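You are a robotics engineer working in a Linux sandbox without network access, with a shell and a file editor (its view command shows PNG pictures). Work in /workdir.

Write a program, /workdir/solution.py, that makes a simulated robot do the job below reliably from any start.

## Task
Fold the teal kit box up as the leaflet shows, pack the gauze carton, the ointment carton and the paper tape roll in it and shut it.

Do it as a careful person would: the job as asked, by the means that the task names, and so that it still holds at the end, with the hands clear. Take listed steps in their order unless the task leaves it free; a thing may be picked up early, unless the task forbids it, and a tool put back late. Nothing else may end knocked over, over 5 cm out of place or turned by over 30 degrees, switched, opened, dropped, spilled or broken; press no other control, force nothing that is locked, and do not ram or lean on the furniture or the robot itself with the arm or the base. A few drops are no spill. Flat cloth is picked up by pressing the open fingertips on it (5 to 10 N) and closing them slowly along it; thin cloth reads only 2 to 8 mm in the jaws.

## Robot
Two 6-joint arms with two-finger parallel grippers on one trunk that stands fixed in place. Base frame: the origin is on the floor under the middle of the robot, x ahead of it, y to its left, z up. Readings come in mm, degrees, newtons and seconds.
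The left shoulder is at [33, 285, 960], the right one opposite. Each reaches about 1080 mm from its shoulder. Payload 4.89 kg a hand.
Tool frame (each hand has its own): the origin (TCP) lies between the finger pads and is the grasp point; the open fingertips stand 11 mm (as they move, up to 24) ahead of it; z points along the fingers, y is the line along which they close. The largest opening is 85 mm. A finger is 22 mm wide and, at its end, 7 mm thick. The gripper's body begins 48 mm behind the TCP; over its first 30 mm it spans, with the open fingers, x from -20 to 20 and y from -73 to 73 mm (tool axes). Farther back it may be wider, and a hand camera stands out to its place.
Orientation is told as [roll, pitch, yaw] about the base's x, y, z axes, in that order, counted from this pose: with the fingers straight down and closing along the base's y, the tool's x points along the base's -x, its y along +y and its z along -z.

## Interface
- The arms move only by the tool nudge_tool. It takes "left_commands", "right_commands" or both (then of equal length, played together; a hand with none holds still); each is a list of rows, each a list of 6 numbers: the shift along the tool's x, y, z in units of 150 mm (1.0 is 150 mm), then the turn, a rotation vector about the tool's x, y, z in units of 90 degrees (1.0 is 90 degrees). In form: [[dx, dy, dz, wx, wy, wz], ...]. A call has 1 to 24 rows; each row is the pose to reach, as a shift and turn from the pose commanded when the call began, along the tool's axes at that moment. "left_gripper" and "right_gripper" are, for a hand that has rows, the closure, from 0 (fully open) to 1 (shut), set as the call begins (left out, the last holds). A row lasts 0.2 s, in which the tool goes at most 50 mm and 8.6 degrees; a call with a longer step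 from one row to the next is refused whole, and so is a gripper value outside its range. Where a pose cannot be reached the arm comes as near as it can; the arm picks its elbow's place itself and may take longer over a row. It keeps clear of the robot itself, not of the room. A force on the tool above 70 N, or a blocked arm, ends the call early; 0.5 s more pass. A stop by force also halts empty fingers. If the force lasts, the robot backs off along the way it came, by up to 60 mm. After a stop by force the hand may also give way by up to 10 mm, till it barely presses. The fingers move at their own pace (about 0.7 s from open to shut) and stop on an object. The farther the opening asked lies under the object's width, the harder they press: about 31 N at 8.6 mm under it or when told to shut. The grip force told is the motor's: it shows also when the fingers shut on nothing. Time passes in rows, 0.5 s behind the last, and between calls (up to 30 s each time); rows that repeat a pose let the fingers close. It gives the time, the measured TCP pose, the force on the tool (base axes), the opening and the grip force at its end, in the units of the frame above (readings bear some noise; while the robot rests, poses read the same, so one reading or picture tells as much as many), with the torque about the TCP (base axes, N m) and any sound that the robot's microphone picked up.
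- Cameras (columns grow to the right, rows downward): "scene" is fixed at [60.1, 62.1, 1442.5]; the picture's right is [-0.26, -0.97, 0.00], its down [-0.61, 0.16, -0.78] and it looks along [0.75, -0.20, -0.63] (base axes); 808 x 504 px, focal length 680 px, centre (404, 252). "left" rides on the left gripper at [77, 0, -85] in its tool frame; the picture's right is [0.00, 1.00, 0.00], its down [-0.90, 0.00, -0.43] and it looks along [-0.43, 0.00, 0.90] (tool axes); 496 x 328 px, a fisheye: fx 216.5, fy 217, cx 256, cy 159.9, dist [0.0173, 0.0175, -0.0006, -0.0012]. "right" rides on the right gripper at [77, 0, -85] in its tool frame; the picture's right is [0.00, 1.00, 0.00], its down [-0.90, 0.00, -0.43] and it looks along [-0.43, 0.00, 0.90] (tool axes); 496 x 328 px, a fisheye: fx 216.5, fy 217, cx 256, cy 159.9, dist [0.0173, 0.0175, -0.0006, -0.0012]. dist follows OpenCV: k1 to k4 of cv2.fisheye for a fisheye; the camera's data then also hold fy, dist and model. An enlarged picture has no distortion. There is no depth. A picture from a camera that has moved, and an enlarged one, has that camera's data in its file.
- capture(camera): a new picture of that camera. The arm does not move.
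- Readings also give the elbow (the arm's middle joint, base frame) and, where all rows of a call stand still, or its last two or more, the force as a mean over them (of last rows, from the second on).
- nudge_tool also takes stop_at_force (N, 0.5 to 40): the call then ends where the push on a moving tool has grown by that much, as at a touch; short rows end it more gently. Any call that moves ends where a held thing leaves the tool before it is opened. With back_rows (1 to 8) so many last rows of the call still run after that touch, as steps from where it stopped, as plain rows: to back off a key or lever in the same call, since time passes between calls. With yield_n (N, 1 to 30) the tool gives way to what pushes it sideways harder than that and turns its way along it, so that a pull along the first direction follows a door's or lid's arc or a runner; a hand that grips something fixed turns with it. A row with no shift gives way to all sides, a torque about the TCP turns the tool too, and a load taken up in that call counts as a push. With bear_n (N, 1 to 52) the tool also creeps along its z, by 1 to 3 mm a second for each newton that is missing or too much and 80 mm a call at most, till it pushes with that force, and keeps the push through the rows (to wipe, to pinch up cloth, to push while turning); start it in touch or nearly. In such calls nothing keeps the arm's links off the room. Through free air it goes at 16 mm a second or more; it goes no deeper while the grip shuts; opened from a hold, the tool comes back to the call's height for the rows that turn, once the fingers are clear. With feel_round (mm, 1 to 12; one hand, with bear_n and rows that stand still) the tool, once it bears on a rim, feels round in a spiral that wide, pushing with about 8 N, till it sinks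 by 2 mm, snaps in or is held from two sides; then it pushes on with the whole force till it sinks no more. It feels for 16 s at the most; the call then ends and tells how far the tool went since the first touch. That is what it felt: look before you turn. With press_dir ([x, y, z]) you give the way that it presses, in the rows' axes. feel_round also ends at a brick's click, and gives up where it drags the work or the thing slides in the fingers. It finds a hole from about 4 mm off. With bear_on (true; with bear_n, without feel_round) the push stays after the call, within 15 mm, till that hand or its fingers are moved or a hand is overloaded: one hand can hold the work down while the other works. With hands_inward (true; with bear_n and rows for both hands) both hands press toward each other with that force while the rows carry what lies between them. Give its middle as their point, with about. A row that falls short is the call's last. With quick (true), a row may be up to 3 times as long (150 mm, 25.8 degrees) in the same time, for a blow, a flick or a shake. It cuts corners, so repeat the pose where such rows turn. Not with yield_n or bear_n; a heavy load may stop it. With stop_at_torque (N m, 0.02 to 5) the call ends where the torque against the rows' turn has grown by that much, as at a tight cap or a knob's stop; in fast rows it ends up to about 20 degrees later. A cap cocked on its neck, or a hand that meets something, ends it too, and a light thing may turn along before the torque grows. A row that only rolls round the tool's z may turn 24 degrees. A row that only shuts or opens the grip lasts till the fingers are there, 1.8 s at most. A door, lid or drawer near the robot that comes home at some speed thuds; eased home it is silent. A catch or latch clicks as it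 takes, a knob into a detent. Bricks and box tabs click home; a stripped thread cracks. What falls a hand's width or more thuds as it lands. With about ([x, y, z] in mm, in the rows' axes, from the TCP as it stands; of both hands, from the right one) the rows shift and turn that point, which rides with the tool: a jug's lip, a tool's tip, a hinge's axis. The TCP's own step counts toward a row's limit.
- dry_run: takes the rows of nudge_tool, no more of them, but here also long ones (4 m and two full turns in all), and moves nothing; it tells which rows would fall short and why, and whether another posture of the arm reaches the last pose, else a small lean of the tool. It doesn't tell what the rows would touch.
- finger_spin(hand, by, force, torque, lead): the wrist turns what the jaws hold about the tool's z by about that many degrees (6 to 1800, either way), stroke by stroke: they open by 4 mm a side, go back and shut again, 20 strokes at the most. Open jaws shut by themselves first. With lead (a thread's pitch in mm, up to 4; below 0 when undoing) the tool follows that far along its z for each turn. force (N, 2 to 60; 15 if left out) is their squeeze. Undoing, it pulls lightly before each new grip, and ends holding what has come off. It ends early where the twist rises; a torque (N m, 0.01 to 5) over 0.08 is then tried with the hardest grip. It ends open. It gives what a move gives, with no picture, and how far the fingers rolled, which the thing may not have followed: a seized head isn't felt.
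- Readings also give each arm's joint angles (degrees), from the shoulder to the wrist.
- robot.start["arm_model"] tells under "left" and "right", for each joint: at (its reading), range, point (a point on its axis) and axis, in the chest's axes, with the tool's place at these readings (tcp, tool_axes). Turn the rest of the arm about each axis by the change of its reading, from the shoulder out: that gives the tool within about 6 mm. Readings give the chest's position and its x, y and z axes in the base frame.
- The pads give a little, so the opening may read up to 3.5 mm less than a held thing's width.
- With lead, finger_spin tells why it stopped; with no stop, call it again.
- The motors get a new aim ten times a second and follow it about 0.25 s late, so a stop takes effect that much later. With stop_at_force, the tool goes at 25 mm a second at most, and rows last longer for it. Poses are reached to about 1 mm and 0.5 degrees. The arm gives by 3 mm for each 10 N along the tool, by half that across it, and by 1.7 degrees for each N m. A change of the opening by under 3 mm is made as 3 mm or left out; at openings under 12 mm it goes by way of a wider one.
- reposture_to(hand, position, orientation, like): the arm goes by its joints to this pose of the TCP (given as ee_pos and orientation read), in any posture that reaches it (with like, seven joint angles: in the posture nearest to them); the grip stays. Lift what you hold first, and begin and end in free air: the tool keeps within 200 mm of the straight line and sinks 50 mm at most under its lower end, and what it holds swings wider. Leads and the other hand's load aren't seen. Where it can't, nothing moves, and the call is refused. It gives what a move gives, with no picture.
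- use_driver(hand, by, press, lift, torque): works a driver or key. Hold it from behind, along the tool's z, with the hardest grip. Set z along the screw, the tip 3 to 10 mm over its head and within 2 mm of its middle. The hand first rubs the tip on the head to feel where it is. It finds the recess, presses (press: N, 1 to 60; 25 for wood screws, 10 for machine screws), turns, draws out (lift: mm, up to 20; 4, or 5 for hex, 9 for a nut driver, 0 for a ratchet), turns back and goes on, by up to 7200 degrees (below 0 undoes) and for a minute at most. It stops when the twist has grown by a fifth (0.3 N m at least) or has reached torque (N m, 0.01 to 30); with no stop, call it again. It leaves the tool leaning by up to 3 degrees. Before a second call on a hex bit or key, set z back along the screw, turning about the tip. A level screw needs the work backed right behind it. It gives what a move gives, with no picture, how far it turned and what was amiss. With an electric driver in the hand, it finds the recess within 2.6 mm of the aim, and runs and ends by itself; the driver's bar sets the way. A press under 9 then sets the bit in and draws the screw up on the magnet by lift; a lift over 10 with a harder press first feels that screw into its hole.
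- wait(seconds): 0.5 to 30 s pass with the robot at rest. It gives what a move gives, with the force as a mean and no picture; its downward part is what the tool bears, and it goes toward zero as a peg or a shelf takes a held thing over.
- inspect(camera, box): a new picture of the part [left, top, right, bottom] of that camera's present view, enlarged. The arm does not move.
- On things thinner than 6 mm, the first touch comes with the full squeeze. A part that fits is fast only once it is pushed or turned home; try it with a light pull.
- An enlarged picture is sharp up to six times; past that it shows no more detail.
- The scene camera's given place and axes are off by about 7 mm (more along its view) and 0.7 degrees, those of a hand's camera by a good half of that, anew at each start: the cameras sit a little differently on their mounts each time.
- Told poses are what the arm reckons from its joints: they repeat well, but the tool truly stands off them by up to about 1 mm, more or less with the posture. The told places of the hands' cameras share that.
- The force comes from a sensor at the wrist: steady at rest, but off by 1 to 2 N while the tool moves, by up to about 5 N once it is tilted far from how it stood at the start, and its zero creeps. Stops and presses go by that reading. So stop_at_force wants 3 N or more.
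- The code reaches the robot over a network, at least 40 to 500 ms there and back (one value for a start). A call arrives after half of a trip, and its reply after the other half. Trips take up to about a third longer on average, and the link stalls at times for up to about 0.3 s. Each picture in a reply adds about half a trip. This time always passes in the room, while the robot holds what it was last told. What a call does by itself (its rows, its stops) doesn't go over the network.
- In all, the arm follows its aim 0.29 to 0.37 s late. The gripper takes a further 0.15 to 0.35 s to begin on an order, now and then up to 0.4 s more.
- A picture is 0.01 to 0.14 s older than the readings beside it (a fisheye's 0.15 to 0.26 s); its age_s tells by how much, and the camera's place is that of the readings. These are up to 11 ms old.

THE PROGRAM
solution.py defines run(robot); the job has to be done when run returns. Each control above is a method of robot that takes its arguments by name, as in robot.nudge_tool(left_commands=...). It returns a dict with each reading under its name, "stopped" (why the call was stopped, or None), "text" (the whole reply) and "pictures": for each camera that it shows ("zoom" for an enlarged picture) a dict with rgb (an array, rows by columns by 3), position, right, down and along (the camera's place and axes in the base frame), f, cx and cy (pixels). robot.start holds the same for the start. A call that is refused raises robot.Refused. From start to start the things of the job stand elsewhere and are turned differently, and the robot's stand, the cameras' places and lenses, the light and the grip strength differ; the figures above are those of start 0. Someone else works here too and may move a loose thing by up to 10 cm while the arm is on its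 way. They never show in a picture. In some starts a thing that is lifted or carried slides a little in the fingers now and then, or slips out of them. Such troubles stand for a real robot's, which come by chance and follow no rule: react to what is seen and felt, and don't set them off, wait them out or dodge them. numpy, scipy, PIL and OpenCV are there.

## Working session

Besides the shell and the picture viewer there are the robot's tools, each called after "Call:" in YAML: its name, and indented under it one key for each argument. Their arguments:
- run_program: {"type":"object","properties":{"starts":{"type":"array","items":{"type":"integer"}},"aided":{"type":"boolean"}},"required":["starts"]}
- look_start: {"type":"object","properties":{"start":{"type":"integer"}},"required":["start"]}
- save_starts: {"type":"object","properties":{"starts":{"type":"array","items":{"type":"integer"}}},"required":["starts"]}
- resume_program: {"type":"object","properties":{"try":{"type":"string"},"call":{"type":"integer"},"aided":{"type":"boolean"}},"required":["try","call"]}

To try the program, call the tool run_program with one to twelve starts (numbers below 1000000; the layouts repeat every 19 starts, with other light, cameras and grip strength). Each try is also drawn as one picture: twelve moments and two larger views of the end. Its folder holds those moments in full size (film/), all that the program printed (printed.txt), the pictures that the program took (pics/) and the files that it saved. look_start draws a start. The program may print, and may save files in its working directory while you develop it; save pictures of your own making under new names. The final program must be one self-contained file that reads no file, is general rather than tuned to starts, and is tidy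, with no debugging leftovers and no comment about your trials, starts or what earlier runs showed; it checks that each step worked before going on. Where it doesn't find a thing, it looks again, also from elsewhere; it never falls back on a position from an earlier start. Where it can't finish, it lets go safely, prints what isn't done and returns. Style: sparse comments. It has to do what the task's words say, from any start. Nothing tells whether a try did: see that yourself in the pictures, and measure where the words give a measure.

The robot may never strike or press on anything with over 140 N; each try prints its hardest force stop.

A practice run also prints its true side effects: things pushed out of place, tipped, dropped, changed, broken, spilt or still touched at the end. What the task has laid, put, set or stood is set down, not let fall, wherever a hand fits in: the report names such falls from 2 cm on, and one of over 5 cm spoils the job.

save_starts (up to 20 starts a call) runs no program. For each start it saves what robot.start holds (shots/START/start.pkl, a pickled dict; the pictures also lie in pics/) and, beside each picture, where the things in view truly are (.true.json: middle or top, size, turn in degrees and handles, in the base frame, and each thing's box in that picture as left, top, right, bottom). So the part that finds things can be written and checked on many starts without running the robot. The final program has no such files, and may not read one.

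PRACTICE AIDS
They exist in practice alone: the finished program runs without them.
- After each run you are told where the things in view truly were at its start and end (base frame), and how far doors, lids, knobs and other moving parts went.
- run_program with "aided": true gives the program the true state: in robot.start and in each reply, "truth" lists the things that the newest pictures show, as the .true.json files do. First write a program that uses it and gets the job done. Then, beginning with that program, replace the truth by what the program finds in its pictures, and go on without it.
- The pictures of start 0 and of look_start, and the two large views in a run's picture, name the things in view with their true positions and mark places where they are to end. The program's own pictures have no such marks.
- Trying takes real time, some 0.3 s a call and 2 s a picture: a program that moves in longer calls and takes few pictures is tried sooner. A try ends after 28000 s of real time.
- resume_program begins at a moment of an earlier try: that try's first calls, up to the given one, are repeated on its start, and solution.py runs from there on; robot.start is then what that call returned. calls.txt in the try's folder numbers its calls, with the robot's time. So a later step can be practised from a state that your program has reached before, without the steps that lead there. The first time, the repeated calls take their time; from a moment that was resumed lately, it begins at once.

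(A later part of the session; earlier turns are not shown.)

```bash
cd /workdir && cat sol/p6_ways.py sol/p7_bench.py
```

```text
# ---------------------------------------------------------------- choosing among ways to do a move

NEVER = 1e3


def strain(room, comfort):
    return np.where(room < 0, NEVER, 10 * np.clip(1 - room / comfort, 0, 1) ** 2)


class Ways:
    """Ways for one hand to do a move. Make turns a choice into the stages of a path, in the work's axes;
    the last entry of a choice is its cost. The gripper keeps off the blocks; its pads may meet the touched.
    In so many last poses, the work rides along."""

    def __init__(self, make, choices, blocks=(), touched=(), opening=0.0, load=(), riding=0):
        self.make, self.opening, self.load, self.blocks = make, opening, load, list(blocks)
        paths = np.array([np.concatenate(make(*choice[:-1])) for choice in choices])
        grip = np.array([*gripper_balls(opening), *load])
        balls = carried(paths[:, :paths.shape[1] - riding], grip)
        costs = (np.array([choice[-1] for choice in choices], float)
                 + strain(clearance(balls, grip[:, 3], blocks).min(1), 6) / 2
                 + strain(clearance(balls[..., PADS:, :], grip[PADS:, 3], touched).min(1), 10) / 2)
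        good = np.flatnonzero(costs < NEVER / 2)
        self.choices, self.costs = [choices[k][:-1] for k in good], costs[good]
        ends = np.cumsum([len(stage) for stage in make(*choices[0][:-1])]) - 1
        self.paths = paths[good][:, np.union1d(ends, np.linspace(0, ends[-1], 7).round().astype(int))]

    def shun(self, choices):
        self.costs = self.costs + [4 * choices.count(choice) for choice in self.choices]

    def rated(self, hand, T, walls, keep):
        """The best of them for this hand: their costs, their choices, and the arm's balls on the way."""
        poses = in_room(T, self.paths)
        q = joints(hand, poses)
        slack = np.minimum(q - JOINT_LOW, JOINT_HIGH - q).min((1, 2), initial=NEVER)
        costs = self.costs + strain(slack, 20) + NEVER * (np.abs(np.diff(q[..., 5])) > 150).any(1)
        tall = [b for b in moved_blocks(T, self.blocks) if b[0][2, 3] > T[2, 3] + 70]
        left, good = [k for k in np.argsort(costs) if costs[k] < NEVER], []
        while left and len(good) < keep / 2:
            batch, left = left[:keep], left[keep:]
            arm = Posture(hand, poses[batch], self.opening, self.load)
            costs[batch] += (strain(arm.own_room().min(1), 40) + strain(arm.room(walls).min(1), 25)
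                             + strain(arm.room(tall, arm.gripper).min(1), 25))
            good += [k for k in batch if costs[k] < NEVER]
        good.sort(key=costs.__getitem__)
        arm = Posture(hand, poses[good], self.opening, self.load)
        return costs[good], [self.choices[k] for k in good], arm.balls[:, :, PADS - 2:], arm.shy_radii[PADS - 2:]


def choose(T, walls, worker, helper=None, hands=HANDS, keep=80):
    """The cost of the easiest way to do a move, the working hand, and the choices for it and the helping hand."""
    best = (NEVER, None, None, None)
    for hand in hands:
        costs, choices, balls, radii = worker.rated(hand, T, walls, keep)
        if not choices or costs[0] >= best[0]:
            continue
        if helper is None:
            idle = Posture(OTHER[hand], rest_pose(OTHER[hand], walls), WIDEST)
            other_costs, other_choices, others, other_radii = np.zeros(1), [None], idle.balls[None, None], idle.shy_radii + 12
        else:
            other_costs, other_choices, others, other_radii = helper.rated(OTHER[hand], T, walls, 3 * keep)
        for cost, choice, arm in zip(costs, choices, balls):
            count = np.searchsorted(other_costs, best[0] - cost - 0.3)
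            if count == 0:
                break
            gaps = np.full(count, 500.0)
            for pose in arm:
                near = np.flatnonzero(gaps > 0)
                gaps[near] = np.minimum(gaps[near], ball_gaps(pose, radii, others[near], other_radii).min(1))
            totals = cost + other_costs[:count] + strain(gaps - 4, 30)
            if totals.min() < best[0]:
                best = (totals.min(), hand, choice, other_choices[totals.argmin()])
    return best


# ---------------------------------------------------------------- the moves, in box axes

EDGE = 46.0  # where the table's edge runs under the box
TABLE_TOP = [block(np.eye(4), (-600, -900, -30), (EDGE, 900, 0))]
WALL_TOP = 50.8
PRELOAD = 5.0  # a finger that is sent this far into the card presses with about 15 N
FINGER = grid((-11, 11), (-7, 7), np.arange(-30, 0.1))  # the edges of the shut fingers, from the middle of their tip
SPINS = range(0, 360, 30)


def tilt(spin, lean_x=0.0, lean_y=0.0):
    """Fingers down, the camera to -x at spin 0; the wrist leans toward +x and +y."""
    return rot([-lean_y, lean_x, 0]) @ rot(spin * Z) @ DOWN


def tool(point, R, anchor=(0, 0, 24)):
    return frame(R, np.asarray(point, float) - R @ anchor)


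def standing(point, R):
    """Shut fingers that stand on a level face at this point."""
    return tool(np.asarray(point, float) - (FINGER @ R[2]).min() * Z, R)


def touching(name, angles, R, spot):
    """Shut fingers that touch a panel's outer face, their tip behind this spot of it."""
    F = panel_frame(name, angles)
    points = FINGER @ R.T @ F[:3, :3]
    reach = points[PANELS[name].holds(points + spot), 2].max()
    return tool(apply(F, spot - (SKIN + reach) * Z), R)


def raised(pose, height):
    return frame(pose[:3, :3], [*pose[:2, 3], height])


def swept(angles, name, last):
    """All panels as obstacles, one of them on its way to this angle."""
    still = [n for n in NAMES if n not in family(name)]
    return card(angles, still) + [b for a in span(angles[name], last, 30) for b in card(angles | {name: a}, family(name))]


def beside(angles, name):
    """The table and the panels that stay still while this one is folded."""
    return TABLE_TOP + card(angles, [n for n in NAMES if n not in family(name) + [PANELS[name].parent]])


def leans(most, step=10):
    steps = np.arange(-most, most + 1, step)
    return [(x, y) for x in steps for y in steps if np.hypot(x, y) <= most + 1]


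def press_ways(spots, blocks, most=30, strokes=(np.eye(4),)):
    """A shut finger comes down on one of the spots (x, y, z, cost), and may drag the card by these motions.
    Stages: above, touching, dragging."""
    def make(x, y, z, spin, lean_x, lean_y):
        pose = standing((x, y, z), tilt(spin, lean_x, lean_y))
        return [raised(pose, 115)], [pose], [stroke @ pose for stroke in strokes]

    choices = [(x, y, z, spin, *lean, cost + np.hypot(*lean) / 20)
               for x, y, z, cost in spots for spin in SPINS for lean in leans(most, most / 2)]
    level = spots[0][2]
    tall = [b for b in blocks if b[0][2, 3] + np.abs(b[0][2, :3]) @ b[1] > level + 6]
    return Ways(make, choices, tall, TABLE_TOP, riding=len(strokes))


def look_ways(target, distance, most=30):
    """The hand's camera gets the target into the clear part of its picture."""
    def make(spin, lean_x, lean_y):
        return [[tool(target, tilt(spin, lean_x, lean_y), np.array([77, 0, -85]) + distance * unit(np.array([-0.1, 0, 1])))]]

    return Ways(make, [(spin, *lean, np.hypot(*lean) / 20) for spin in SPINS for lean in leans(most, most / 2)])


def on_card(*spots):
    return [(x, y, 2 * SKIN, cost) for x, y, cost in spots]


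def flip_ways(angles, name, bend, y):
    """A finger takes a side or a wing from below and folds it over. Stages: above, in, up, back, out."""
    panel = PANELS[name]
    out = panel.out
    flat = angles[name] < 45
    first = angles[name] - 18 if not flat else -12 if out[0] > 0 else np.degrees(np.arcsin(29 / panel.length))
    spot = panel.corners[0] * X + (panel.length - 12) * out + y * Y

    def make(spin, lean, sideways):
        def at(angle):
            R = rot(out[0] * (lean - np.interp(angle, (75, 165), (0, 25))) * Y) @ tilt(spin, 0, sideways)
            return touching(name, angles | {name: angle}, R, spot)

        start, back = at(first), [at(a) for a in span(bend - 10, 55, 20)]
        outside = shifted(start, (38 if flat else 8) * out)
        return ([raised(outside, 115)], [outside], [start], [at(a) for a in span(first, bend, 12)[1:]], back,
                [raised(back[-1], 115)])

    usual = 45 if out[0] > 0 else 35
    choices = [(spin, lean, sideways, abs(wrap(spin, 180)) / 25 + abs(lean - usual) / 5 + abs(sideways) / 20)
               for spin in SPINS for lean in (usual - 8, usual, usual + 8) for sideways in (-30, -15, 0, 15, 30)]
    return Ways(make, choices, beside(angles, name))


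def seesaw_ways(angles, name, bend, y):
    """Both open fingertips rock the blank over the table's edge, so that its far side rises.
    Stages: above, down on the card, tilted, flat again, out."""
    pivot, anchor = EDGE * X, (0, 0, tip_lead(WIDEST))

    def make(spin, sideways):
        R = tilt(spin, 0, sideways)
        corner = 11 * np.sin(np.radians(abs(sideways)))

        def rocked(angle, depth):
            on = tool((EDGE - 13, y, 2 * SKIN + corner), R, anchor)
            return shifted(frame(rot(angle * Y), pivot) @ frame(p=-pivot) @ on, -depth * Z)

        return ([rocked(0, -90)], [rocked(0, -25), rocked(0, 3)],
                [rocked(7, 3), rocked(14, 3)], [rocked(7, 4), rocked(-2, 8)], [rocked(0, -20), rocked(0, -100)])

    choices = [(spin, sideways, abs(sideways) / 8) for spin in (90, 270) for sideways in (-20, -10, 0, 10, 20)]
    tall = [b for b in swept(angles, name, bend) if b[0][2, 3] > 8]
    return Ways(make, choices, tall, opening=WIDEST)


def ear_ways(angles, name, bend):
    """An upright finger sweeps an ear round into the tray. That tilts the side outward, so on its way out
    the finger presses the ear down. Stages as for a side."""
    panel = PANELS[name]
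    x, y = np.sign(panel.corners[0, :2])

    def make(spin, lean_x, lean_y):
        R = tilt(spin, lean_x, lean_y)

        def at(angle):
            return touching(name, angles | {name: angle}, R, np.array([102 * x, 108 * y, 0]))

        first = angles[name] - 25
        start, back = at(first), [at(a) for a in span(bend - 10, 60, 20)]
        on_top = tool((62 * x, 68.5 * y, 45.5 + 9 * abs(R[0, 2])), R)
        return ([raised(start, 115)], [start], [start], [at(a) for a in span(first, bend, 15)[1:]], back,
                [raised(back[-1], 95), raised(on_top, 95), shifted(on_top, 8 * Z), *[on_top] * 4, raised(on_top, 115)])

    choices = [(spin, *lean, np.hypot(*lean) / 12) for spin in SPINS for lean in leans(20)]
    return Ways(make, choices, beside(angles, name), card(angles, [panel.parent]))


def lift_ways(angles, name, bend):
    """A finger that lies nearly level lifts a wall or the flap by its overhanging end. Stages as for a side."""
    panel = PANELS[name]
    spot = np.array([64, 284, 0]) if name == 'flap' else np.array([76, 74 * panel.out[1], 0]) + 26 * panel.out

    def make(spin, lean, sideways):
        def at(angle):
            return touching(name, angles | {name: angle}, rot(sideways * Z) @ tilt(spin, lean), spot)

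        start, back = at(min(angles[name], 60) - 16), [at(a) for a in span(bend - 10, 10, 20)]
        outside, off = shifted(start, 60 * X), shifted(back[-1], 70 * X)
        return ([raised(outside, 115)], [outside], [start], [at(a) for a in span(angles[name] - 10, bend, 12)], back,
                [off, raised(off, 115)])

    beside_wing = name == 'back'
    choices = [(spin, lean, turn, (spin == 0) + abs(lean - 64) / 5 + abs(turn) / 8)
               for spin in (0, 180) for lean in (52, 60, 68, 76) for turn in (-24, -12, 0, 12, 24)
               if not beside_wing or (lean >= 60 and turn <= 0)]
    return Ways(make, choices, beside(angles, name))


def lower_ways(angles):
    """A finger lays the raised lid flat again. Stages: above, down."""
    def make(spin, lean_x, lean_y):
        way = [standing(apply(panel_frame('lid', {'back': a}), (0, 220, SKIN)), tilt(spin, lean_x, lean_y))
               for a in np.linspace(angles['back'] + angles['lid'] + 15, 0, 8)]
        return [shifted(way[0], 40 * Z)], way

    choices = [(spin, *lean, np.hypot(*lean) / 20) for spin in SPINS for lean in leans(30, 15) if lean[1] <= 0]
    return Ways(make, choices, card(angles, ['near side', 'far side']))


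def top_ways(angles):
    """A shut finger pushes the front wall up and bends its upper part over the ears. Stages as for a side."""
    front, top, inner = (angles[name] for name in family('front'))
    states = [(a, top, inner) for a in np.linspace(front - 14, 90, 6)]
    states += [(90, a, a / 8) for a in range(12, 97, 12) if a > top] + [(90, 97, 25)]

    def make(spin, lean_x, lean_y):
        def at(state):
            spot = np.interp(sum(state), (45, 90), (-152, -161)) * Y
            return touching('inner', dict(zip(family('front'), state)), tilt(spin, lean_x, lean_y), spot)

        start, back = at(states[0]), [at(state) for state in ((90, 80, 10), (75, 60, 10), (45, 50, 5))]
        outside = shifted(start, -35 * Y)
        return [raised(outside, 115)], [outside], [start], [at(s) for s in states[1:]], back, [raised(back[-1], 115)]

    choices = [(spin, lean_x, lean_y, abs(lean_x) / 8 + abs(lean_y + 20) / 10)
               for spin in SPINS for lean_x in (-20, -10, 0, 10, 20) for lean_y in (-30, -20, -10)]
    return Ways(make, choices, beside(angles, 'front'))


ROLL_OPENING = 40.0
# Opening, y and height while the inner wall goes down. A fingertip that has to slide down a slope would curl.
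# The pinch rises with the wall as its tabs ride over the base, and then draws them down into their slots.
ROLL_ARC = ((40, -57.5, 42), (40, -58.5, 39), (36, -60.5, 33), (31, -63, 27), (27, -64.5, 19), (27, -64, 6),
            (18, -67.5, 9.5), (0, -70.5, 12), (0, -72, 13), (0, -70.5, 4))


def roll_ways(angles):
    """The half open gripper takes the bent wall between its fingers. One sets it upright and backs it, the other
    brings the inner wall down. Stages: above, upright, down, out."""
    def make(spin, lean_x):
        def at(y, z, lean=0.0, off=0):
            return tool((0, y, z + 11 * np.sin(np.radians(abs(lean_x)))), rot(lean * X) @ tilt(spin, lean_x),
                        (0, off if spin == 0 else -off, tip_lead(ROLL_OPENING)))

        upright = [PANELS['front'].bent(a - 90) @ at(-77, 42, np.clip(a - 42, 0, 24), -ROLL_OPENING / 2)
                   for a in np.linspace(min(angles['front'], 60), 90, 6)]
        outside = shifted(upright[0], -40 * upright[0][:3, 2])
        return [raised(outside, 130)], [outside, *upright], [at(y, z) for _, y, z in ROLL_ARC], [at(-69, 7), at(-69, 90)]

    choices = [(spin, lean, abs(lean) / 4) for spin in (0, 180) for lean in (-20, -10, 0, 10, 20)]
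    return Ways(make, choices, beside(angles, 'front'), opening=ROLL_OPENING)


FRONT_FINGER = grid((-11, 11), (0,), np.arange(-30, 0.1, 2))
FRONT_FINGER = np.vstack([FRONT_FINGER + d * Y for d in (-3.5, 3.5)])


def shut_ways(angles):
    """From the near side, one finger of the open gripper swings the lid over, while the other comes to lie
< truncated lines 303-362 >
...ove, down, along, off."""
    def make(spin, lean):
        R = tilt(spin, lean)
        pose = shifted(standing((93, 0, 14), R), -(FINGER @ R[0]).min() * X)
        outside = shifted(pose, 15 * X)
        return [raised(outside, 115)], [outside], [shifted(pose, -distance * X)], [shifted(outside, -distance * X)]

    return Ways(make, [(spin, lean, abs(lean - 10) / 10) for spin in (0, 90, 180, 270) for lean in (5, 15, 30)])


class Grasp:
    """How an item is held: across its width or its length, the fingers leaning about the line they close along."""

    def __init__(self, name, turn, lean):
        length, width, self.height = SIZES[name]
        self.name, self.turn, self.lean = name, turn, lean
        self.width = length if turn else width
        lead = tip_lead(self.width)
        sin, cos = np.sin(np.radians(abs(lean))), np.cos(np.radians(lean))
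        self.tool = tool((0, 0, 3 + 7 * cos + 11 * sin), tilt(0, lean), (0, 0, lead - 7))
        balls = item_balls(name)
        self.load = np.c_[apply(np.linalg.inv(frame(rot(turn * Z)) @ self.tool), balls[:, :3]), balls[:, 3]]

    def ways(self, places, blocks, opening, load=()):
        """To the item at one of the places (x, y, z, yaw, cost), in the item's own axes.
        Stages: a pose that has it in view, down, up."""
        def make(x, y, z, yaw):
            pose = frame(rot((yaw + self.turn) * Z), (x, y, z)) @ self.tool
            above = shifted(pose, (75 - z) * Z)
            return ([above if len(load) else shifted(pose, 35 * Z - 70 * pose[:3, 2])],
                    [shifted(pose, 40 * Z), shifted(pose, 20 * Z), pose], [above])

        return Ways(make, places, blocks, opening=opening, load=load)

    def taking(self, blocks):
        """The jaws turn a carton that lies askew between them, which takes room."""
        def cost(yaw):
            balls = item_balls(self.name)
            cramped = clearance(apply(frame(rot(yaw * Z)), balls[:, :3]), balls[:, 3], blocks) < 3
            return 0 if self.name == TAPE or yaw == 0 else abs(yaw) / 3 * (1 + 2 * cramped)

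        askew = {GAUZE: (0, -12, 12), OINTMENT: (0, -15, 15, -30, 30, -42, 42), TAPE: range(0, 180, 20)}[self.name]
        places = [(0, 0, 0, yaw + half, cost(yaw)) for yaw in askew for half in (0, 180)]
        return self.ways(places, blocks, WIDEST if self.name != TAPE else 75.0)

    def putting(self, places, blocks):
        return self.ways(places, blocks, self.width + 8, self.load)


def grasps(name):
    return [Grasp(name, turn, lean) for lean in (0, -15, 15, -30, 30, -42, 42, -52, 52)
            for turn in ((0, 90) if name == GAUZE else (0,))]
# ---------------------------------------------------------------- knowing where things are

TYPICAL_HEIGHT = 740.0  # of a table; a first guess only
TABLE_DEPTH = 550.0


class Bench:
    """The table with the box and the items on it, as last seen."""

    def __init__(self, robot):
        self.rig = Rig(robot)
        self.box = self.table = self.ends = self.leaflet = None
        self.items = {}
        self.doubts = (), ()  # hinges that a move may have changed, and guesses at how they stand
        self.chosen, self.shunned = [], []

    def survey(self):
        rig = self.rig
        views = list(rig.first_view.values())
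        self.find_blank(views)
        self.find_room(views)
        for hand in HANDS:
            rig.grip(hand, 0)
        for hand in HANDS:
            self.park([OTHER[hand]])
            views += self.look_round(hand, apply(self.box.T, 55 * Y), (400, 400, 400, 260))
        self.park(HANDS)
        views += [rig.look('scene'), rig.look('scene', self.box.corners()) or rig.look('scene')]
        self.box = fit_box(self.box, views, cameras=rig.errors, height=20)[0]
        self.find_room(views)
        self.feel_height()
        self.box = fit_box(self.box, views, reaches=(3, 2, 1.5), cameras=rig.errors)[0]
        self.find_room(views)

    def find_blank(self, views):
        for _ in range(2):
            for view in views:
                middle = teal_patch(view, TYPICAL_HEIGHT)
                if middle is None:
                    continue
                for error in self.rig.errors.values():
                    error[:] = 0
                box = search_box(Box(frame(p=middle)), views, 110, range(0, 360, 8))
                self.box = fit_box(box, views, reaches=(20, 12, 8, 5, 3, 2), cameras=self.rig.errors, height=20)[0]
                found, total = support(self.box, views, reach=4)
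                if found > max(80, 0.5 * total):
                    return
            self.rig.move({h: shifted(self.rig.target[h], 80 * Z) for h in HANDS}, step=25, rest=2)
            views[:] = [self.rig.look(camera) for camera in self.rig.errors]
        raise Failed('the flat box was not found')

    def find_room(self, views):
        self.table = find_edge(self.box, views)
        if self.box.T[:3, 0] @ self.table[:3, 0] < 0:
            self.box = self.box.mirrored()
        self.leaflet = find_leaflet(self.table, views)
        for name in SIZES:
            self.items[name] = find_item(name, views, self.table, *self.raster())
        things = [self.box.corners()] + [pose[:3, 3] + [[-20], [20]] * self.table[:3, 1] for pose in self.seen().values()]
        self.ends = find_ends(self.table, views, np.vstack(things))

    def raster(self):
        return np.arange(-TABLE_DEPTH - 20, 60, 3.0), np.arange(-640, 640, 3.0)

    def seen(self):
        return {name: pose for name, pose in self.items.items() if pose is not None}

    def lying_on(self, *panels):
        inverse = np.linalg.inv(self.box.T)
        return [name for name, pose in self.seen().items() if any(PANELS[p].holds((inverse @ pose)[:3, 3]) for p in panels)]

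    def update(self, T, angles=None):
        """Notes the box's new pose and angles; what lies on it goes along."""
        for name in self.lying_on('base', 'back', 'lid'):
            self.items[name] = T @ np.linalg.inv(self.box.T) @ self.items[name]
        self.box = Box(T, self.box.angles | (angles or {}))

    def walls(self, margin=0.0, but=None):
        """What the arms keep away from, other than the table's top and the box."""
        T, end = self.table, self.ends[1]
        return [block(T, (-900, -2000, -700), (margin - TABLE_DEPTH, 2000, 1500)),
                block(T, (-900, -2000, 230 - margin), (margin - TABLE_DEPTH + 70, 2000, 380 + margin)),
                block(T, (-900, end - margin / 2, -700), (1500, end + 300, 1500)),
                block(self.leaflet, (0, -LEAFLET[1] / 2 - 8, -40), (LEAFLET[0] + 5, LEAFLET[1] / 2 + 8, 9 + margin))
                ] + [item_block(name, pose, -10) for name, pose in self.seen().items() if name != but]

    def obstacles(self, margin=0.0):
        top = block(self.table, (-TABLE_DEPTH, self.ends[0] - 100, -60), (0, self.ends[1], margin))
        return self.walls(margin) + [top] + moved_blocks(self.box.T, card(self.box.angles))

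    def park(self, hands):
        """Takes hands to rest, where there is a free way."""
        for hand in hands:
            for blocks in (self.obstacles(margin=40), self.obstacles()):
                with contextlib.suppress(NoWay):
                    self.rig.travel({hand: rest_pose(hand, blocks)}, blocks)
                    break

    def look_round(self, hand, target, distances):
        """Pictures of a place from poses that differ as much as they can."""
        rig, poses, views = self.rig, [self.rig.target[hand]], []
        for distance in distances:
            ways = look_ways(target, distance)
            costs, choices, _, _ = ways.rated(hand, np.eye(4), self.obstacles(margin=40), 300)
            easy = [ways.make(*choice)[0][0] for cost, choice in zip(costs, choices) if cost < costs[0] + 6]
            easy = [pose for pose in easy if abs(joints(hand, pose)[5]) < 120]
            if easy:
                poses.append(max(easy, key=lambda P: min(gap(P, Q)[1] + 100 * np.linalg.norm(P[:3, 2] - Q[:3, 2])
                                                         for Q in poses[-2:])))
        for pose in sorted(poses[1:], key=lambda P: joints(hand, P)[5]):
            try:
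                rig.travel({hand: pose}, self.obstacles(margin=40))
            except NoWay:
                continue
            views.append(rig.look(hand))
        return views

    def plan(self, worker, helper=None):
        """Chooses hands and ways, if possible others than have led to trouble. Gives each hand's ways and choice."""
        for ways in filter(None, (worker, helper)):
            ways.shun(self.shunned)
        _, hand, *choices = choose(self.box.T, self.walls(), worker, helper)
        if hand is None:
            raise NoWay('the arms cannot reach that')
        return [(h, ways, choice) for h, ways, choice in zip((hand, OTHER[hand]), (worker, helper), choices) if ways]

    def stages(self, part):
        _, ways, choice = part
        return [in_room(self.box.T, stage) for stage in ways.make(*choice)]

    def approach(self, worker, helper=None):
        """Brings the hands over the box for a move and looks again from there. Gives each hand and its stages."""
        parts = self.plan(worker, helper)
        for _ in range(2):
            self.rig.travel({part[0]: self.stages(part)[0][0] for part in parts}, self.obstacles(),
                            {hand: ways.opening for hand, ways, _ in parts})
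            arrived = dict(self.rig.target)
            self.confirm()
            if all(max(gap(arrived[h], self.rig.target[h])) < 1 for h in HANDS):
                break
        else:
            self.rig.travel({part[0]: self.stages(part)[0][0] for part in parts}, self.obstacles())
        self.chosen = [choice for _, _, choice in parts]
        return [value for part in parts for value in (part[0], self.stages(part))]

    def confirm(self):
        before = self.box.T
        self.locate()
        distance, angle = gap(before, self.box.T)
        if distance > 12 or angle > 4:
            raise Failed('the box has moved')

    def pictures(self, points):
        views = [self.rig.look(camera, points) for camera in self.rig.errors]
        return [view for view in views if view]

    def locate(self):
        """Looks where the box is and how the hinges in doubt stand."""
        hinges, guesses = self.doubts
        for attempt in range(3):
            views = self.better_pictures(apply(self.box.T, 40 * Y)) if attempt else self.pictures(self.box.corners())
            box = fit_box(self.box, views, reaches=(10, 6, 3))[0]
            if attempt:
                found = search_box(self.box, views, 130, range(-42, 43, 6))
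                found = fit_box(found, views, reaches=(20, 12, 8, 5, 3))[0]
                box = max(box, found, key=lambda tried: support(tried, views)[0])
            box = likeliest(box, views, guesses)
            bent = {name: 2 for name, angle in box.angles.items() if abs(angle) > 3}
            fitted, spread = fit_box(box, views, bent | dict.fromkeys(hinges, 5), reaches=(5, 3, 2, 1.5))
            found, total = support(fitted, views)
            self.report(Box(fitted.T, box.angles | {name: fitted.angles[name] for name in hinges}), spread[:3], hinges, found, total, attempt)
            if found > max(40, (0.55 if attempt else 0.7) * total) and spread[:3].max() < 0.8:
                self.update(fitted.T, box.angles | {name: fitted.angles[name] for name in hinges})
                self.doubts = (), ()
                return
        raise Failed('the box was not found again')

    def sight(self, name):
        """Looks where an item is: near its last place first, then all over the table."""
        last = self.items[name]
        for attempt in range(2 if last is None else 0, 4):
            if attempt < 2:
                around = last[:3, 3] + grid(*[span(-130, 130, 65)] * 2, [0])
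                views = self.better_pictures(last[:3, 3]) if attempt else self.pictures(around)
                found = find_item(name, views, frame(p=last[:3, 3]), *[np.arange(-170, 170, 3.0)] * 2)
            else:
                views = self.better_pictures(apply(self.table, (-200, self.ends[attempt % 2] * 0.6, 0)))
                found = find_item(name, views, self.table, *self.raster())
            if found is not None:
                if last is not None:
                    period = {GAUZE: 90, OINTMENT: 180, TAPE: 1e-3}[name]
                    turn = wrap(heading(found[:3, 0]) - heading(last[:3, 0]), period)
                    found = frame(rot(turn * Z) @ last[:3, :3], found[:3, 3])
                self.items[name] = found
                self.report_item(name)
                return
        raise Failed(f'the {name} was not found')

    def report_item(self, *_):
        pass

    def report(self, *_):
        pass

    def better_pictures(self, target):
        """From higher up and other sides, with the arms out of the scene camera's way."""
        rig, views = self.rig, []
        for hand in HANDS:
            self.park([OTHER[hand]])
            views += self.look_round(hand, target, (340, 300))
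        self.park(HANDS)
        return views + [rig.look('scene')]

    def feel_height(self):
        """Touches the box's base to learn the table's height."""
        rig = self.rig
        (part,) = self.plan(press_ways(on_card((0, 0, 0), (-30, 0, 1)), [], most=10))
        hand, (above, touch, _) = part[0], self.stages(part)
        rig.travel({hand: above[0]}, self.obstacles())
        rig.move({hand: shifted(touch[0], 14 * Z)}, step=20, rest=2)
        if not rig.move({hand: shifted(touch[0], -14 * Z)}, step=1.5, stop_at_force=6):
            raise Failed('the finger did not meet the box')
        rise = rig.pose(hand)[2, 3] - 0.3 - touch[0][2, 3]
        rig.move({hand: above[0]}, step=20, rest=2)
        self.box = self.box.moved(rise * Z)

    def press(self, poses, force=15.0):
        """Sets shut fingers down at these poses, and corrects their depth till they bear about that force."""
        rig = self.rig
        rig.move({h: shifted(pose, 12 * Z) for h, pose in poses.items()}, step=20, rest=3)
        idle = {h: rig.force(h)[2] for h in poses}
        depths = dict.fromkeys(poses, PRELOAD * force / 15)
        for _ in range(6):
            rig.move({h: shifted(pose, -depths[h] * Z) for h, pose in poses.items()}, step=5, rest=3, most=force + 25)
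            missing = {h: force - (rig.force(h)[2] - idle[h]) for h in poses}
            if max(map(abs, missing.values())) < 3.5:
                return depths
            depths = {h: depths[h] + np.clip(0.35 * missing[h], -3, 3.5) for h in poses}
        raise Failed('a finger does not bear on the box as it should')

    def lift_off(self, hands, height=115.0):
        rig = self.rig
        level = self.table[2, 3] + height
        rig.move({h: shifted(rig.target[h], max(level - rig.target[h][2, 3], 0) * Z) for h in hands}, step=15, rest=2)
        rig.trail = []
```

```bash
cd /workdir && sed -n 296,366p sol/p6_ways.py; cat sol/p5_rig.py
```

```text
FRONT_FINGER = grid((-11, 11), (0,), np.arange(-30, 0.1, 2))
FRONT_FINGER = np.vstack([FRONT_FINGER + d * Y for d in (-3.5, 3.5)])


def shut_ways(angles):
    """From the near side, one finger of the open gripper swings the lid over, while the other comes to lie
    behind the back wall and keeps it upright. Stages: above, in, up, over, flap in, down, home, out."""
    def make(spin, lean, turn):
        side = 1 if spin == 180 else -1
        tip = np.array([0, 46 * side, tip_lead(WIDEST)])

        def at(wall, lid, x, roll, behind=None):
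            R = rot(-roll * X) @ rot(turn * Z) @ tilt(spin, lean)
            F = panel_frame('lid', {'back': wall, 'lid': lid})
            pusher, backer = ((FRONT_FINGER - d * tip * Y) @ R.T + x * X for d in (0, 2))
            point = apply(F, [x, 122, -SKIN - (pusher[pusher[:, 0] < 88.6] @ F[:3, 2]).max()])
            along = 80
            if behind is not None:
                along = (75.4 + behind - backer[backer[:, 0] < 92, 1].min() - point[1]) / F[1, 1]
            return tool(point + along * F[:3, 1], R, tip)

        def rising(total):
            return at(0.62 * total, 0.38 * total, np.interp(total, (20, 70), (74, 70)), np.interp(total, (0, 90), (20, 45)))

        def lowering(lid, behind=0):
            return at(90, lid, 70, min(45, 105 - lid), behind)

        start = at(-3, 0, 74, 20)
        outside = shifted(start, 60 * X)
        return ([raised(outside, 115)], [outside, start], [rising(t) for t in range(0, 121, 8)],
                [rising(128), rising(136), lowering(52, 4), lowering(56, 1), lowering(62)],
                [lowering(a) for a in (61, 60, 66, 72, 78)], [lowering(a) for a in range(80, 93, 2)],
                [shifted(lowering(92), 70 * Z)])

    choices = [(spin, lean, turn, (spin == 0) + abs(lean - 60) / 2 + abs(turn) / 2)
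               for spin in (0, 180) for lean in (55, 60, 65) for turn in (0,)]
    return Ways(make, choices, TABLE_TOP + card(angles, ['near side']), opening=WIDEST)


def guide_ways(angles):
    """A shut finger holds the tray by the top of its front wall and guides the flap in behind it.
    Stages: above, holding, leaning back, upright again, out."""
    def make(x, spin, lean_x):
        def at(lean, y=-63, up=0):
            R = rot(lean * X) @ tilt(spin, lean_x)
            height = WALL_TOP + (75.4 + y) * np.tan(np.radians(lean)) + 7 * np.sin(np.radians(abs(lean_x)))
            return tool((x, y, height + up), R, (-11, 0, 24))

        return ([at(5, up=60)], [at(5)], [at(15), at(30), at(40)], [at(20), at(5)], [at(5, -72, 6), at(5, -110, 60)])

    choices = [(x, 90, lean, abs(x) / 10 + abs(lean) / 3) for x in (-20, 0) for lean in (-20, -10, 0, 10)]
    raised_lid = [b for total in (90, 104) for b in card(angles | {'back': 0.62 * total, 'lid': 0.38 * total}, family('lid'))]
    return Ways(make, choices, raised_lid)


def carry_ways(motions):
    """The gripper takes the tray by its front wall and slides it by these motions. Stages: above, down, along."""
    def make(spin, lean):
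        pose = standing((0, -70.5, 15), tilt(spin, lean))
        return [raised(pose, 115)], [pose], [motion @ pose for motion in motions]

    return Ways(make, [(spin, lean, abs(lean) / 6) for spin in (0, 180) for lean in (-30, -15, 0, 15, 30)], opening=35)


def push_ways(distance):
    """A finger pushes the shut box onto the table. Stages: above, down, along, off."""
    def make(spin, lean):
        R = tilt(spin, lean)
        pose = shifted(standing((93, 0, 14), R), -(FINGER @ R[0]).min() * X)
        outside = shifted(pose, 15 * X)
# ---------------------------------------------------------------- moving

def rest_pose(hand, blocks):
    """A high pose, as far out of the scene camera's way as the room allows."""
    poses = chain(hand, np.array([(pan, -22.0, 104, 82, 90, 0) for pan in (-20, -10, 0, 10)]))[0]
    return poses[np.minimum(Posture(hand, poses, WIDEST).room(blocks), 60).argmax()]


class Slipped(Failed):
    """A held thing left the fingers."""


class Rig:
    """The robot's controls, in poses of the room."""

    def __init__(self, robot):
        self.robot, self.reading = robot, robot.start
        self.aim = {h: self.pose(h) for h in HANDS}
        self.target = dict(self.aim)
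        self.opening = {h: min(self.width(h), WIDEST) for h in HANDS}
        self.load = {h: () for h in HANDS}
        self.heard, self.trail = '', []
        self.errors = {camera: np.zeros(6) for camera in ('scene', *HANDS)}
        self.first_pose = dict(self.aim)
        self.first_view = {c: self.view(c, robot.start['pictures'].get(c) or robot.capture(camera=c)['pictures'][c])
                           for c in self.errors}

    def pose(self, hand):
        R = Rotation.from_euler('xyz', self.reading[hand + '_orientation'], degrees=True).as_matrix()
        return frame(R @ DOWN, self.reading[hand + '_ee_pos'])

    def force(self, hand):
        return np.array(self.reading[hand + '_force'], float)

    def width(self, hand):
        return self.reading[hand + '_grip_width']

    def squeeze(self, hand):
        return self.reading[hand + '_grip_force']

    def listen(self, reply):
        self.heard += ' '.join(line for line in reply['text'].splitlines() if line.startswith('heard'))
        return reply

    def note(self, reply):
        self.reading = reply
        return self.listen(reply)

    def wait(self, seconds):
        self.note(self.robot.wait(seconds=seconds))

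    def view(self, camera, picture):
        arms = [Posture(h, self.pose(h), min(self.width(h), WIDEST), self.load[h]) for h in HANDS]
        balls = np.vstack([np.c_[arm.balls, arm.radii + 3] for arm in arms])
        return View(camera, picture, self.pose(camera)[:3, :3] if camera in HANDS else np.eye(3), self.errors, balls)

    def look(self, camera, points=None):
        """A picture; with points, enlarged on them, or None where they are out of sight."""
        if points is None:
            return self.view(camera, self.listen(self.robot.capture(camera=camera))['pictures'][camera])
        lens = self.first_view[camera]
        if camera in HANDS:
            points = apply(self.first_pose[camera] @ np.linalg.inv(self.pose(camera)), points)
        pixels = lens.project(points)
        pixels = pixels[lens.inside(pixels)]
        if len(pixels) < 4:
            return None
        size = lens.size
        middle, half = (pixels.max(0) + pixels.min(0)) / 2, np.ptp(pixels, axis=0) / 2 + 12
        if (half > 0.36 * size).any():
            return self.look(camera)
        half = size * max((half / size).max(), 0.125)
        middle = np.clip(middle, half, size - half)
        reply = self.robot.inspect(camera=camera, box=[int(v) for v in (*(middle - half), *(middle + half))])
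        return self.view(camera, self.listen(reply)['pictures']['zoom'])

    def rows(self, keys, step, turn):
        """Key poses of both hands, filled in so that no step is too long, each with its key's number."""
        rows, last = [], self.aim
        for number, key in enumerate(keys):
            count = max(1, *(int(np.ceil(np.max(np.divide(gap(last[h], key[h]), (step, turn))))) for h in HANDS))
            rows += [(number, {h: blend(last[h], key[h], (k + 1) / count) for h in HANDS}) for k in range(count)]
            last = key
        return rows

    def move(self, paths, step=10.0, turn=6.0, rest=0, grip=None, most=36.0, **options):
        """Takes the hands through their poses together, with no more than the most force; a hand without a path
        keeps its target. Tells whether it ended at a touch."""
        paths = {h: np.reshape(paths.get(h, self.target[h]), (-1, 4, 4)) for h in HANDS}
        keys = [{h: p[min(k, len(p) - 1)] for h, p in paths.items()} for k in range(max(map(len, paths.values())) + rest)]
        self.target = dict(keys[-1])
        passed = [dict(self.aim)]
        self.trail.append((passed, {h: self.opening[h] for h in grip or ()}))
        self.opening.update(grip or {})
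        grips = {h + '_gripper': float(1 - opening / WIDEST) for h, opening in (grip or {}).items()}
        rows, stops = self.rows(keys, step, turn), 0
        while rows:
            part, rows = rows[:24], rows[24:]
            commands = {}
            for h in HANDS:
                steps = [np.linalg.inv(self.aim[h]) @ row[h] for _, row in part]
                commands[h + '_commands'] = [[*(S[:3, 3] / 150), *(rotvec(S[:3, :3]) / 90)] for S in steps]
            stop = self.note(self.robot.nudge_tool(**commands, **grips, **options))['stopped']
            self.aim, grips = dict(part[-1][1]), {}
            if not stop:
                passed += [row for _, row in part]
                self.settle([h for h in HANDS if f'{h} hand out of reach' in self.reading['text']])
                if max(np.linalg.norm(self.force(h)) for h in HANDS) > most:
                    self.target = dict(self.aim)
                    raise Failed('a hand met something hard')
                continue
            done = min(int(re.search(r'row (\d+)|$', stop).group(1) or 1), len(part))
            self.aim = {h: self.pose(h) for h in HANDS}
            off = [sum(sum(gap(row[h], self.aim[h])) for h in HANDS) for _, row in part[:done]]
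            passed += [row for _, row in part[:np.argmin(off)]]
            stops += 1
            if 'left the tool' in stop and not any(map(len, self.load.values())) and stops < 5:
                rows = self.rows(keys[part[done - 1][0]:], step, turn)
                continue
            self.target = dict(self.aim)
            if 'as was asked' in stop:
                return True
            raise (Slipped if 'left the tool' in stop else Failed)(stop.split(';')[0])
        return False

    def draw_back(self):
        """Undoes all moves since the empty hands were last in free air; a held thing goes back to its place."""
        trail = self.trail[::-1]
        try:
            for passed, openings in trail:
                self.move({h: [row[h] for row in passed[::-1]] for h in HANDS}, step=25, turn=8, rest=1, most=np.inf)
                for hand, opening in openings.items():
                    self.load[hand] = self.load[hand] if opening <= self.opening[hand] else ()
                    self.grip(hand, opening)
        finally:
            self.trail = []

    def grip(self, hand, opening):
        if abs(opening - self.opening[hand]) > 0.5:
            self.move({}, rest=4, grip={hand: opening})

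    def check_grip(self, hand):
        """A light grip may read as none, so the fingers close further before they count as empty."""
        if self.squeeze(hand) < 4:
            self.grip(hand, self.opening[hand] - 4)
            self.trail.pop()
        if self.squeeze(hand) < 4:
            raise Slipped('the fingers are empty')

    def settle(self, hands):
        """In free air, or where an arm has fallen short, the measured pose is what counts as commanded."""
        for hand in hands:
            distance, angle = gap(self.aim[hand], self.pose(hand))
            self.aim[hand] = self.pose(hand)
            if distance > 15 or angle > 6:
                self.target = dict(self.aim)
                raise Failed(f'the {hand} hand did not get to its place')

    def posture(self, hand, poses=None):
        return Posture(hand, self.target[hand] if poses is None else poses, self.opening[hand], self.load[hand])

    def route(self, hand, start, goal, other, blocks):
        """A path from pose to pose, straight or by the joints, that keeps clear of the blocks and the other arm."""
        other = self.posture(OTHER[hand], other)

        def room(poses):
            arm = self.posture(hand, poses)
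            return np.minimum(np.minimum(arm.room(blocks), arm.own_room()),
                              ball_gaps(arm.balls, arm.shy_radii, other.balls, other.shy_radii) - 10)

        first, last = room(np.array([start, goal]))
        for poses in trial_paths(hand, start, goal) if last > -3 else ():
            away = np.linalg.norm(poses[:, None, :3, 3] - [start[:3, 3], goal[:3, 3]], axis=-1)
            if (room(poses) >= np.minimum(22, ([first - 4, last - 4] + 0.15 * away).min(1))).all():
                return thinned(poses)
        return None

    def travel(self, goals, blocks, openings=None, step=48):
        """Brings the hands to their goals, one after the other; one that is in the way goes to rest first."""
        empty = not any(map(len, self.load.values()))
        for hand, opening in (openings or {}).items():
            self.grip(hand, min(opening, self.opening[hand]))
        for hand in HANDS:
            idle, other = hand not in goals, OTHER[hand]
            if idle and other in goals:
                arms = self.posture(hand), self.posture(other, goals[other])
                if ball_gaps(arms[0].balls, arms[0].radii, arms[1].balls, arms[1].radii) < 130:
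                    goals = goals | {hand: rest_pose(hand, blocks)}
        goals = [(h, T) for h, T in goals.items() if max(gap(self.target[h], T)) > 0.5]
        asides = [[]] + [[(h, rest_pose(h, blocks))] for h in HANDS]
        asides += [asides[1] + asides[2], asides[2] + asides[1]]
        named = dict(goals)
        for aside, order in itertools.product(asides, itertools.permutations(goals)):
            poses, legs = dict(self.target), []
            for hand, goal in aside + list(order):
                path = self.route(hand, poses[hand], goal, poses[OTHER[hand]], blocks)
                if path is None:
                    break
                poses[hand] = goal
                legs.append((hand, path))
            else:
                for hand, path in legs:
                    self.trail = [] if empty else self.trail
                    self.move({hand: path}, step=step, turn=8.4, rest=2)
                    self.settle([hand])
                for hand, opening in (openings or {}).items():
                    self.grip(hand, opening)
                self.trail = [] if empty else self.trail
                return
        raise NoWay(f"no free way for the {' and '.join(named)} hand")


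def trial_paths(hand, start, goal):
    """Paths within the joints' ranges, the plainest first."""
    ends = joints(hand, np.array([start, goal]))
    low, high = np.minimum(JOINT_LOW, ends.min(0)) - 2, np.maximum(JOINT_HIGH, ends.max(0)) + 2
    count = int(np.max(np.divide(gap(start, goal), (12, 3)))) + 2
    straight = np.array([blend(start, goal, t) for t in np.linspace(0, 1, count)])
    q = joints(hand, straight)
    if ((q > low) & (q < high)).all() and np.abs(np.diff(q, axis=0)).max() < 8:
        yield straight[1:]
    random = np.random.default_rng(0)
    lifts = sorted(itertools.product((0, 50, 110, 190), repeat=2), key=sum)
    for k in range(120):
        up = lifts[k] if k < len(lifts) else lifts[random.integers(len(lifts))]
        lifted = joints(hand, np.array([shifted(start, up[0] * Z), shifted(goal, up[1] * Z)]))
        lifted[:, 2] = np.maximum(lifted[:, 2], np.minimum(ends[:, 2], 15))
        via = [] if k < len(lifts) else [lifted.mean(0) + random.normal([0, -10, -5, -10, 0, 0], 15)]
        stations = np.array([ends[0], lifted[0], *via, lifted[1], ends[1]])
        if ((stations > low) & (stations < high)).all():
            yield chain(hand, np.vstack([
                np.linspace(a, b, int(np.max(np.abs(b - a) * [1, 1, 1, 0.6, 0.6, 0.3]) / 1.5) + 2)[1:]
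                for a, b in zip(stations, stations[1:])]))[0]


def thinned(poses):
    """As few of the poses as keep each step within one row."""
    kept = [poses[0]]
    for pose, following in zip(poses, poses[1:]):
        distance, angle = gap(kept[-1], following)
        if distance > 42 or angle > 8:
            kept.append(pose)
    return np.array(kept + [poses[-1]])
```

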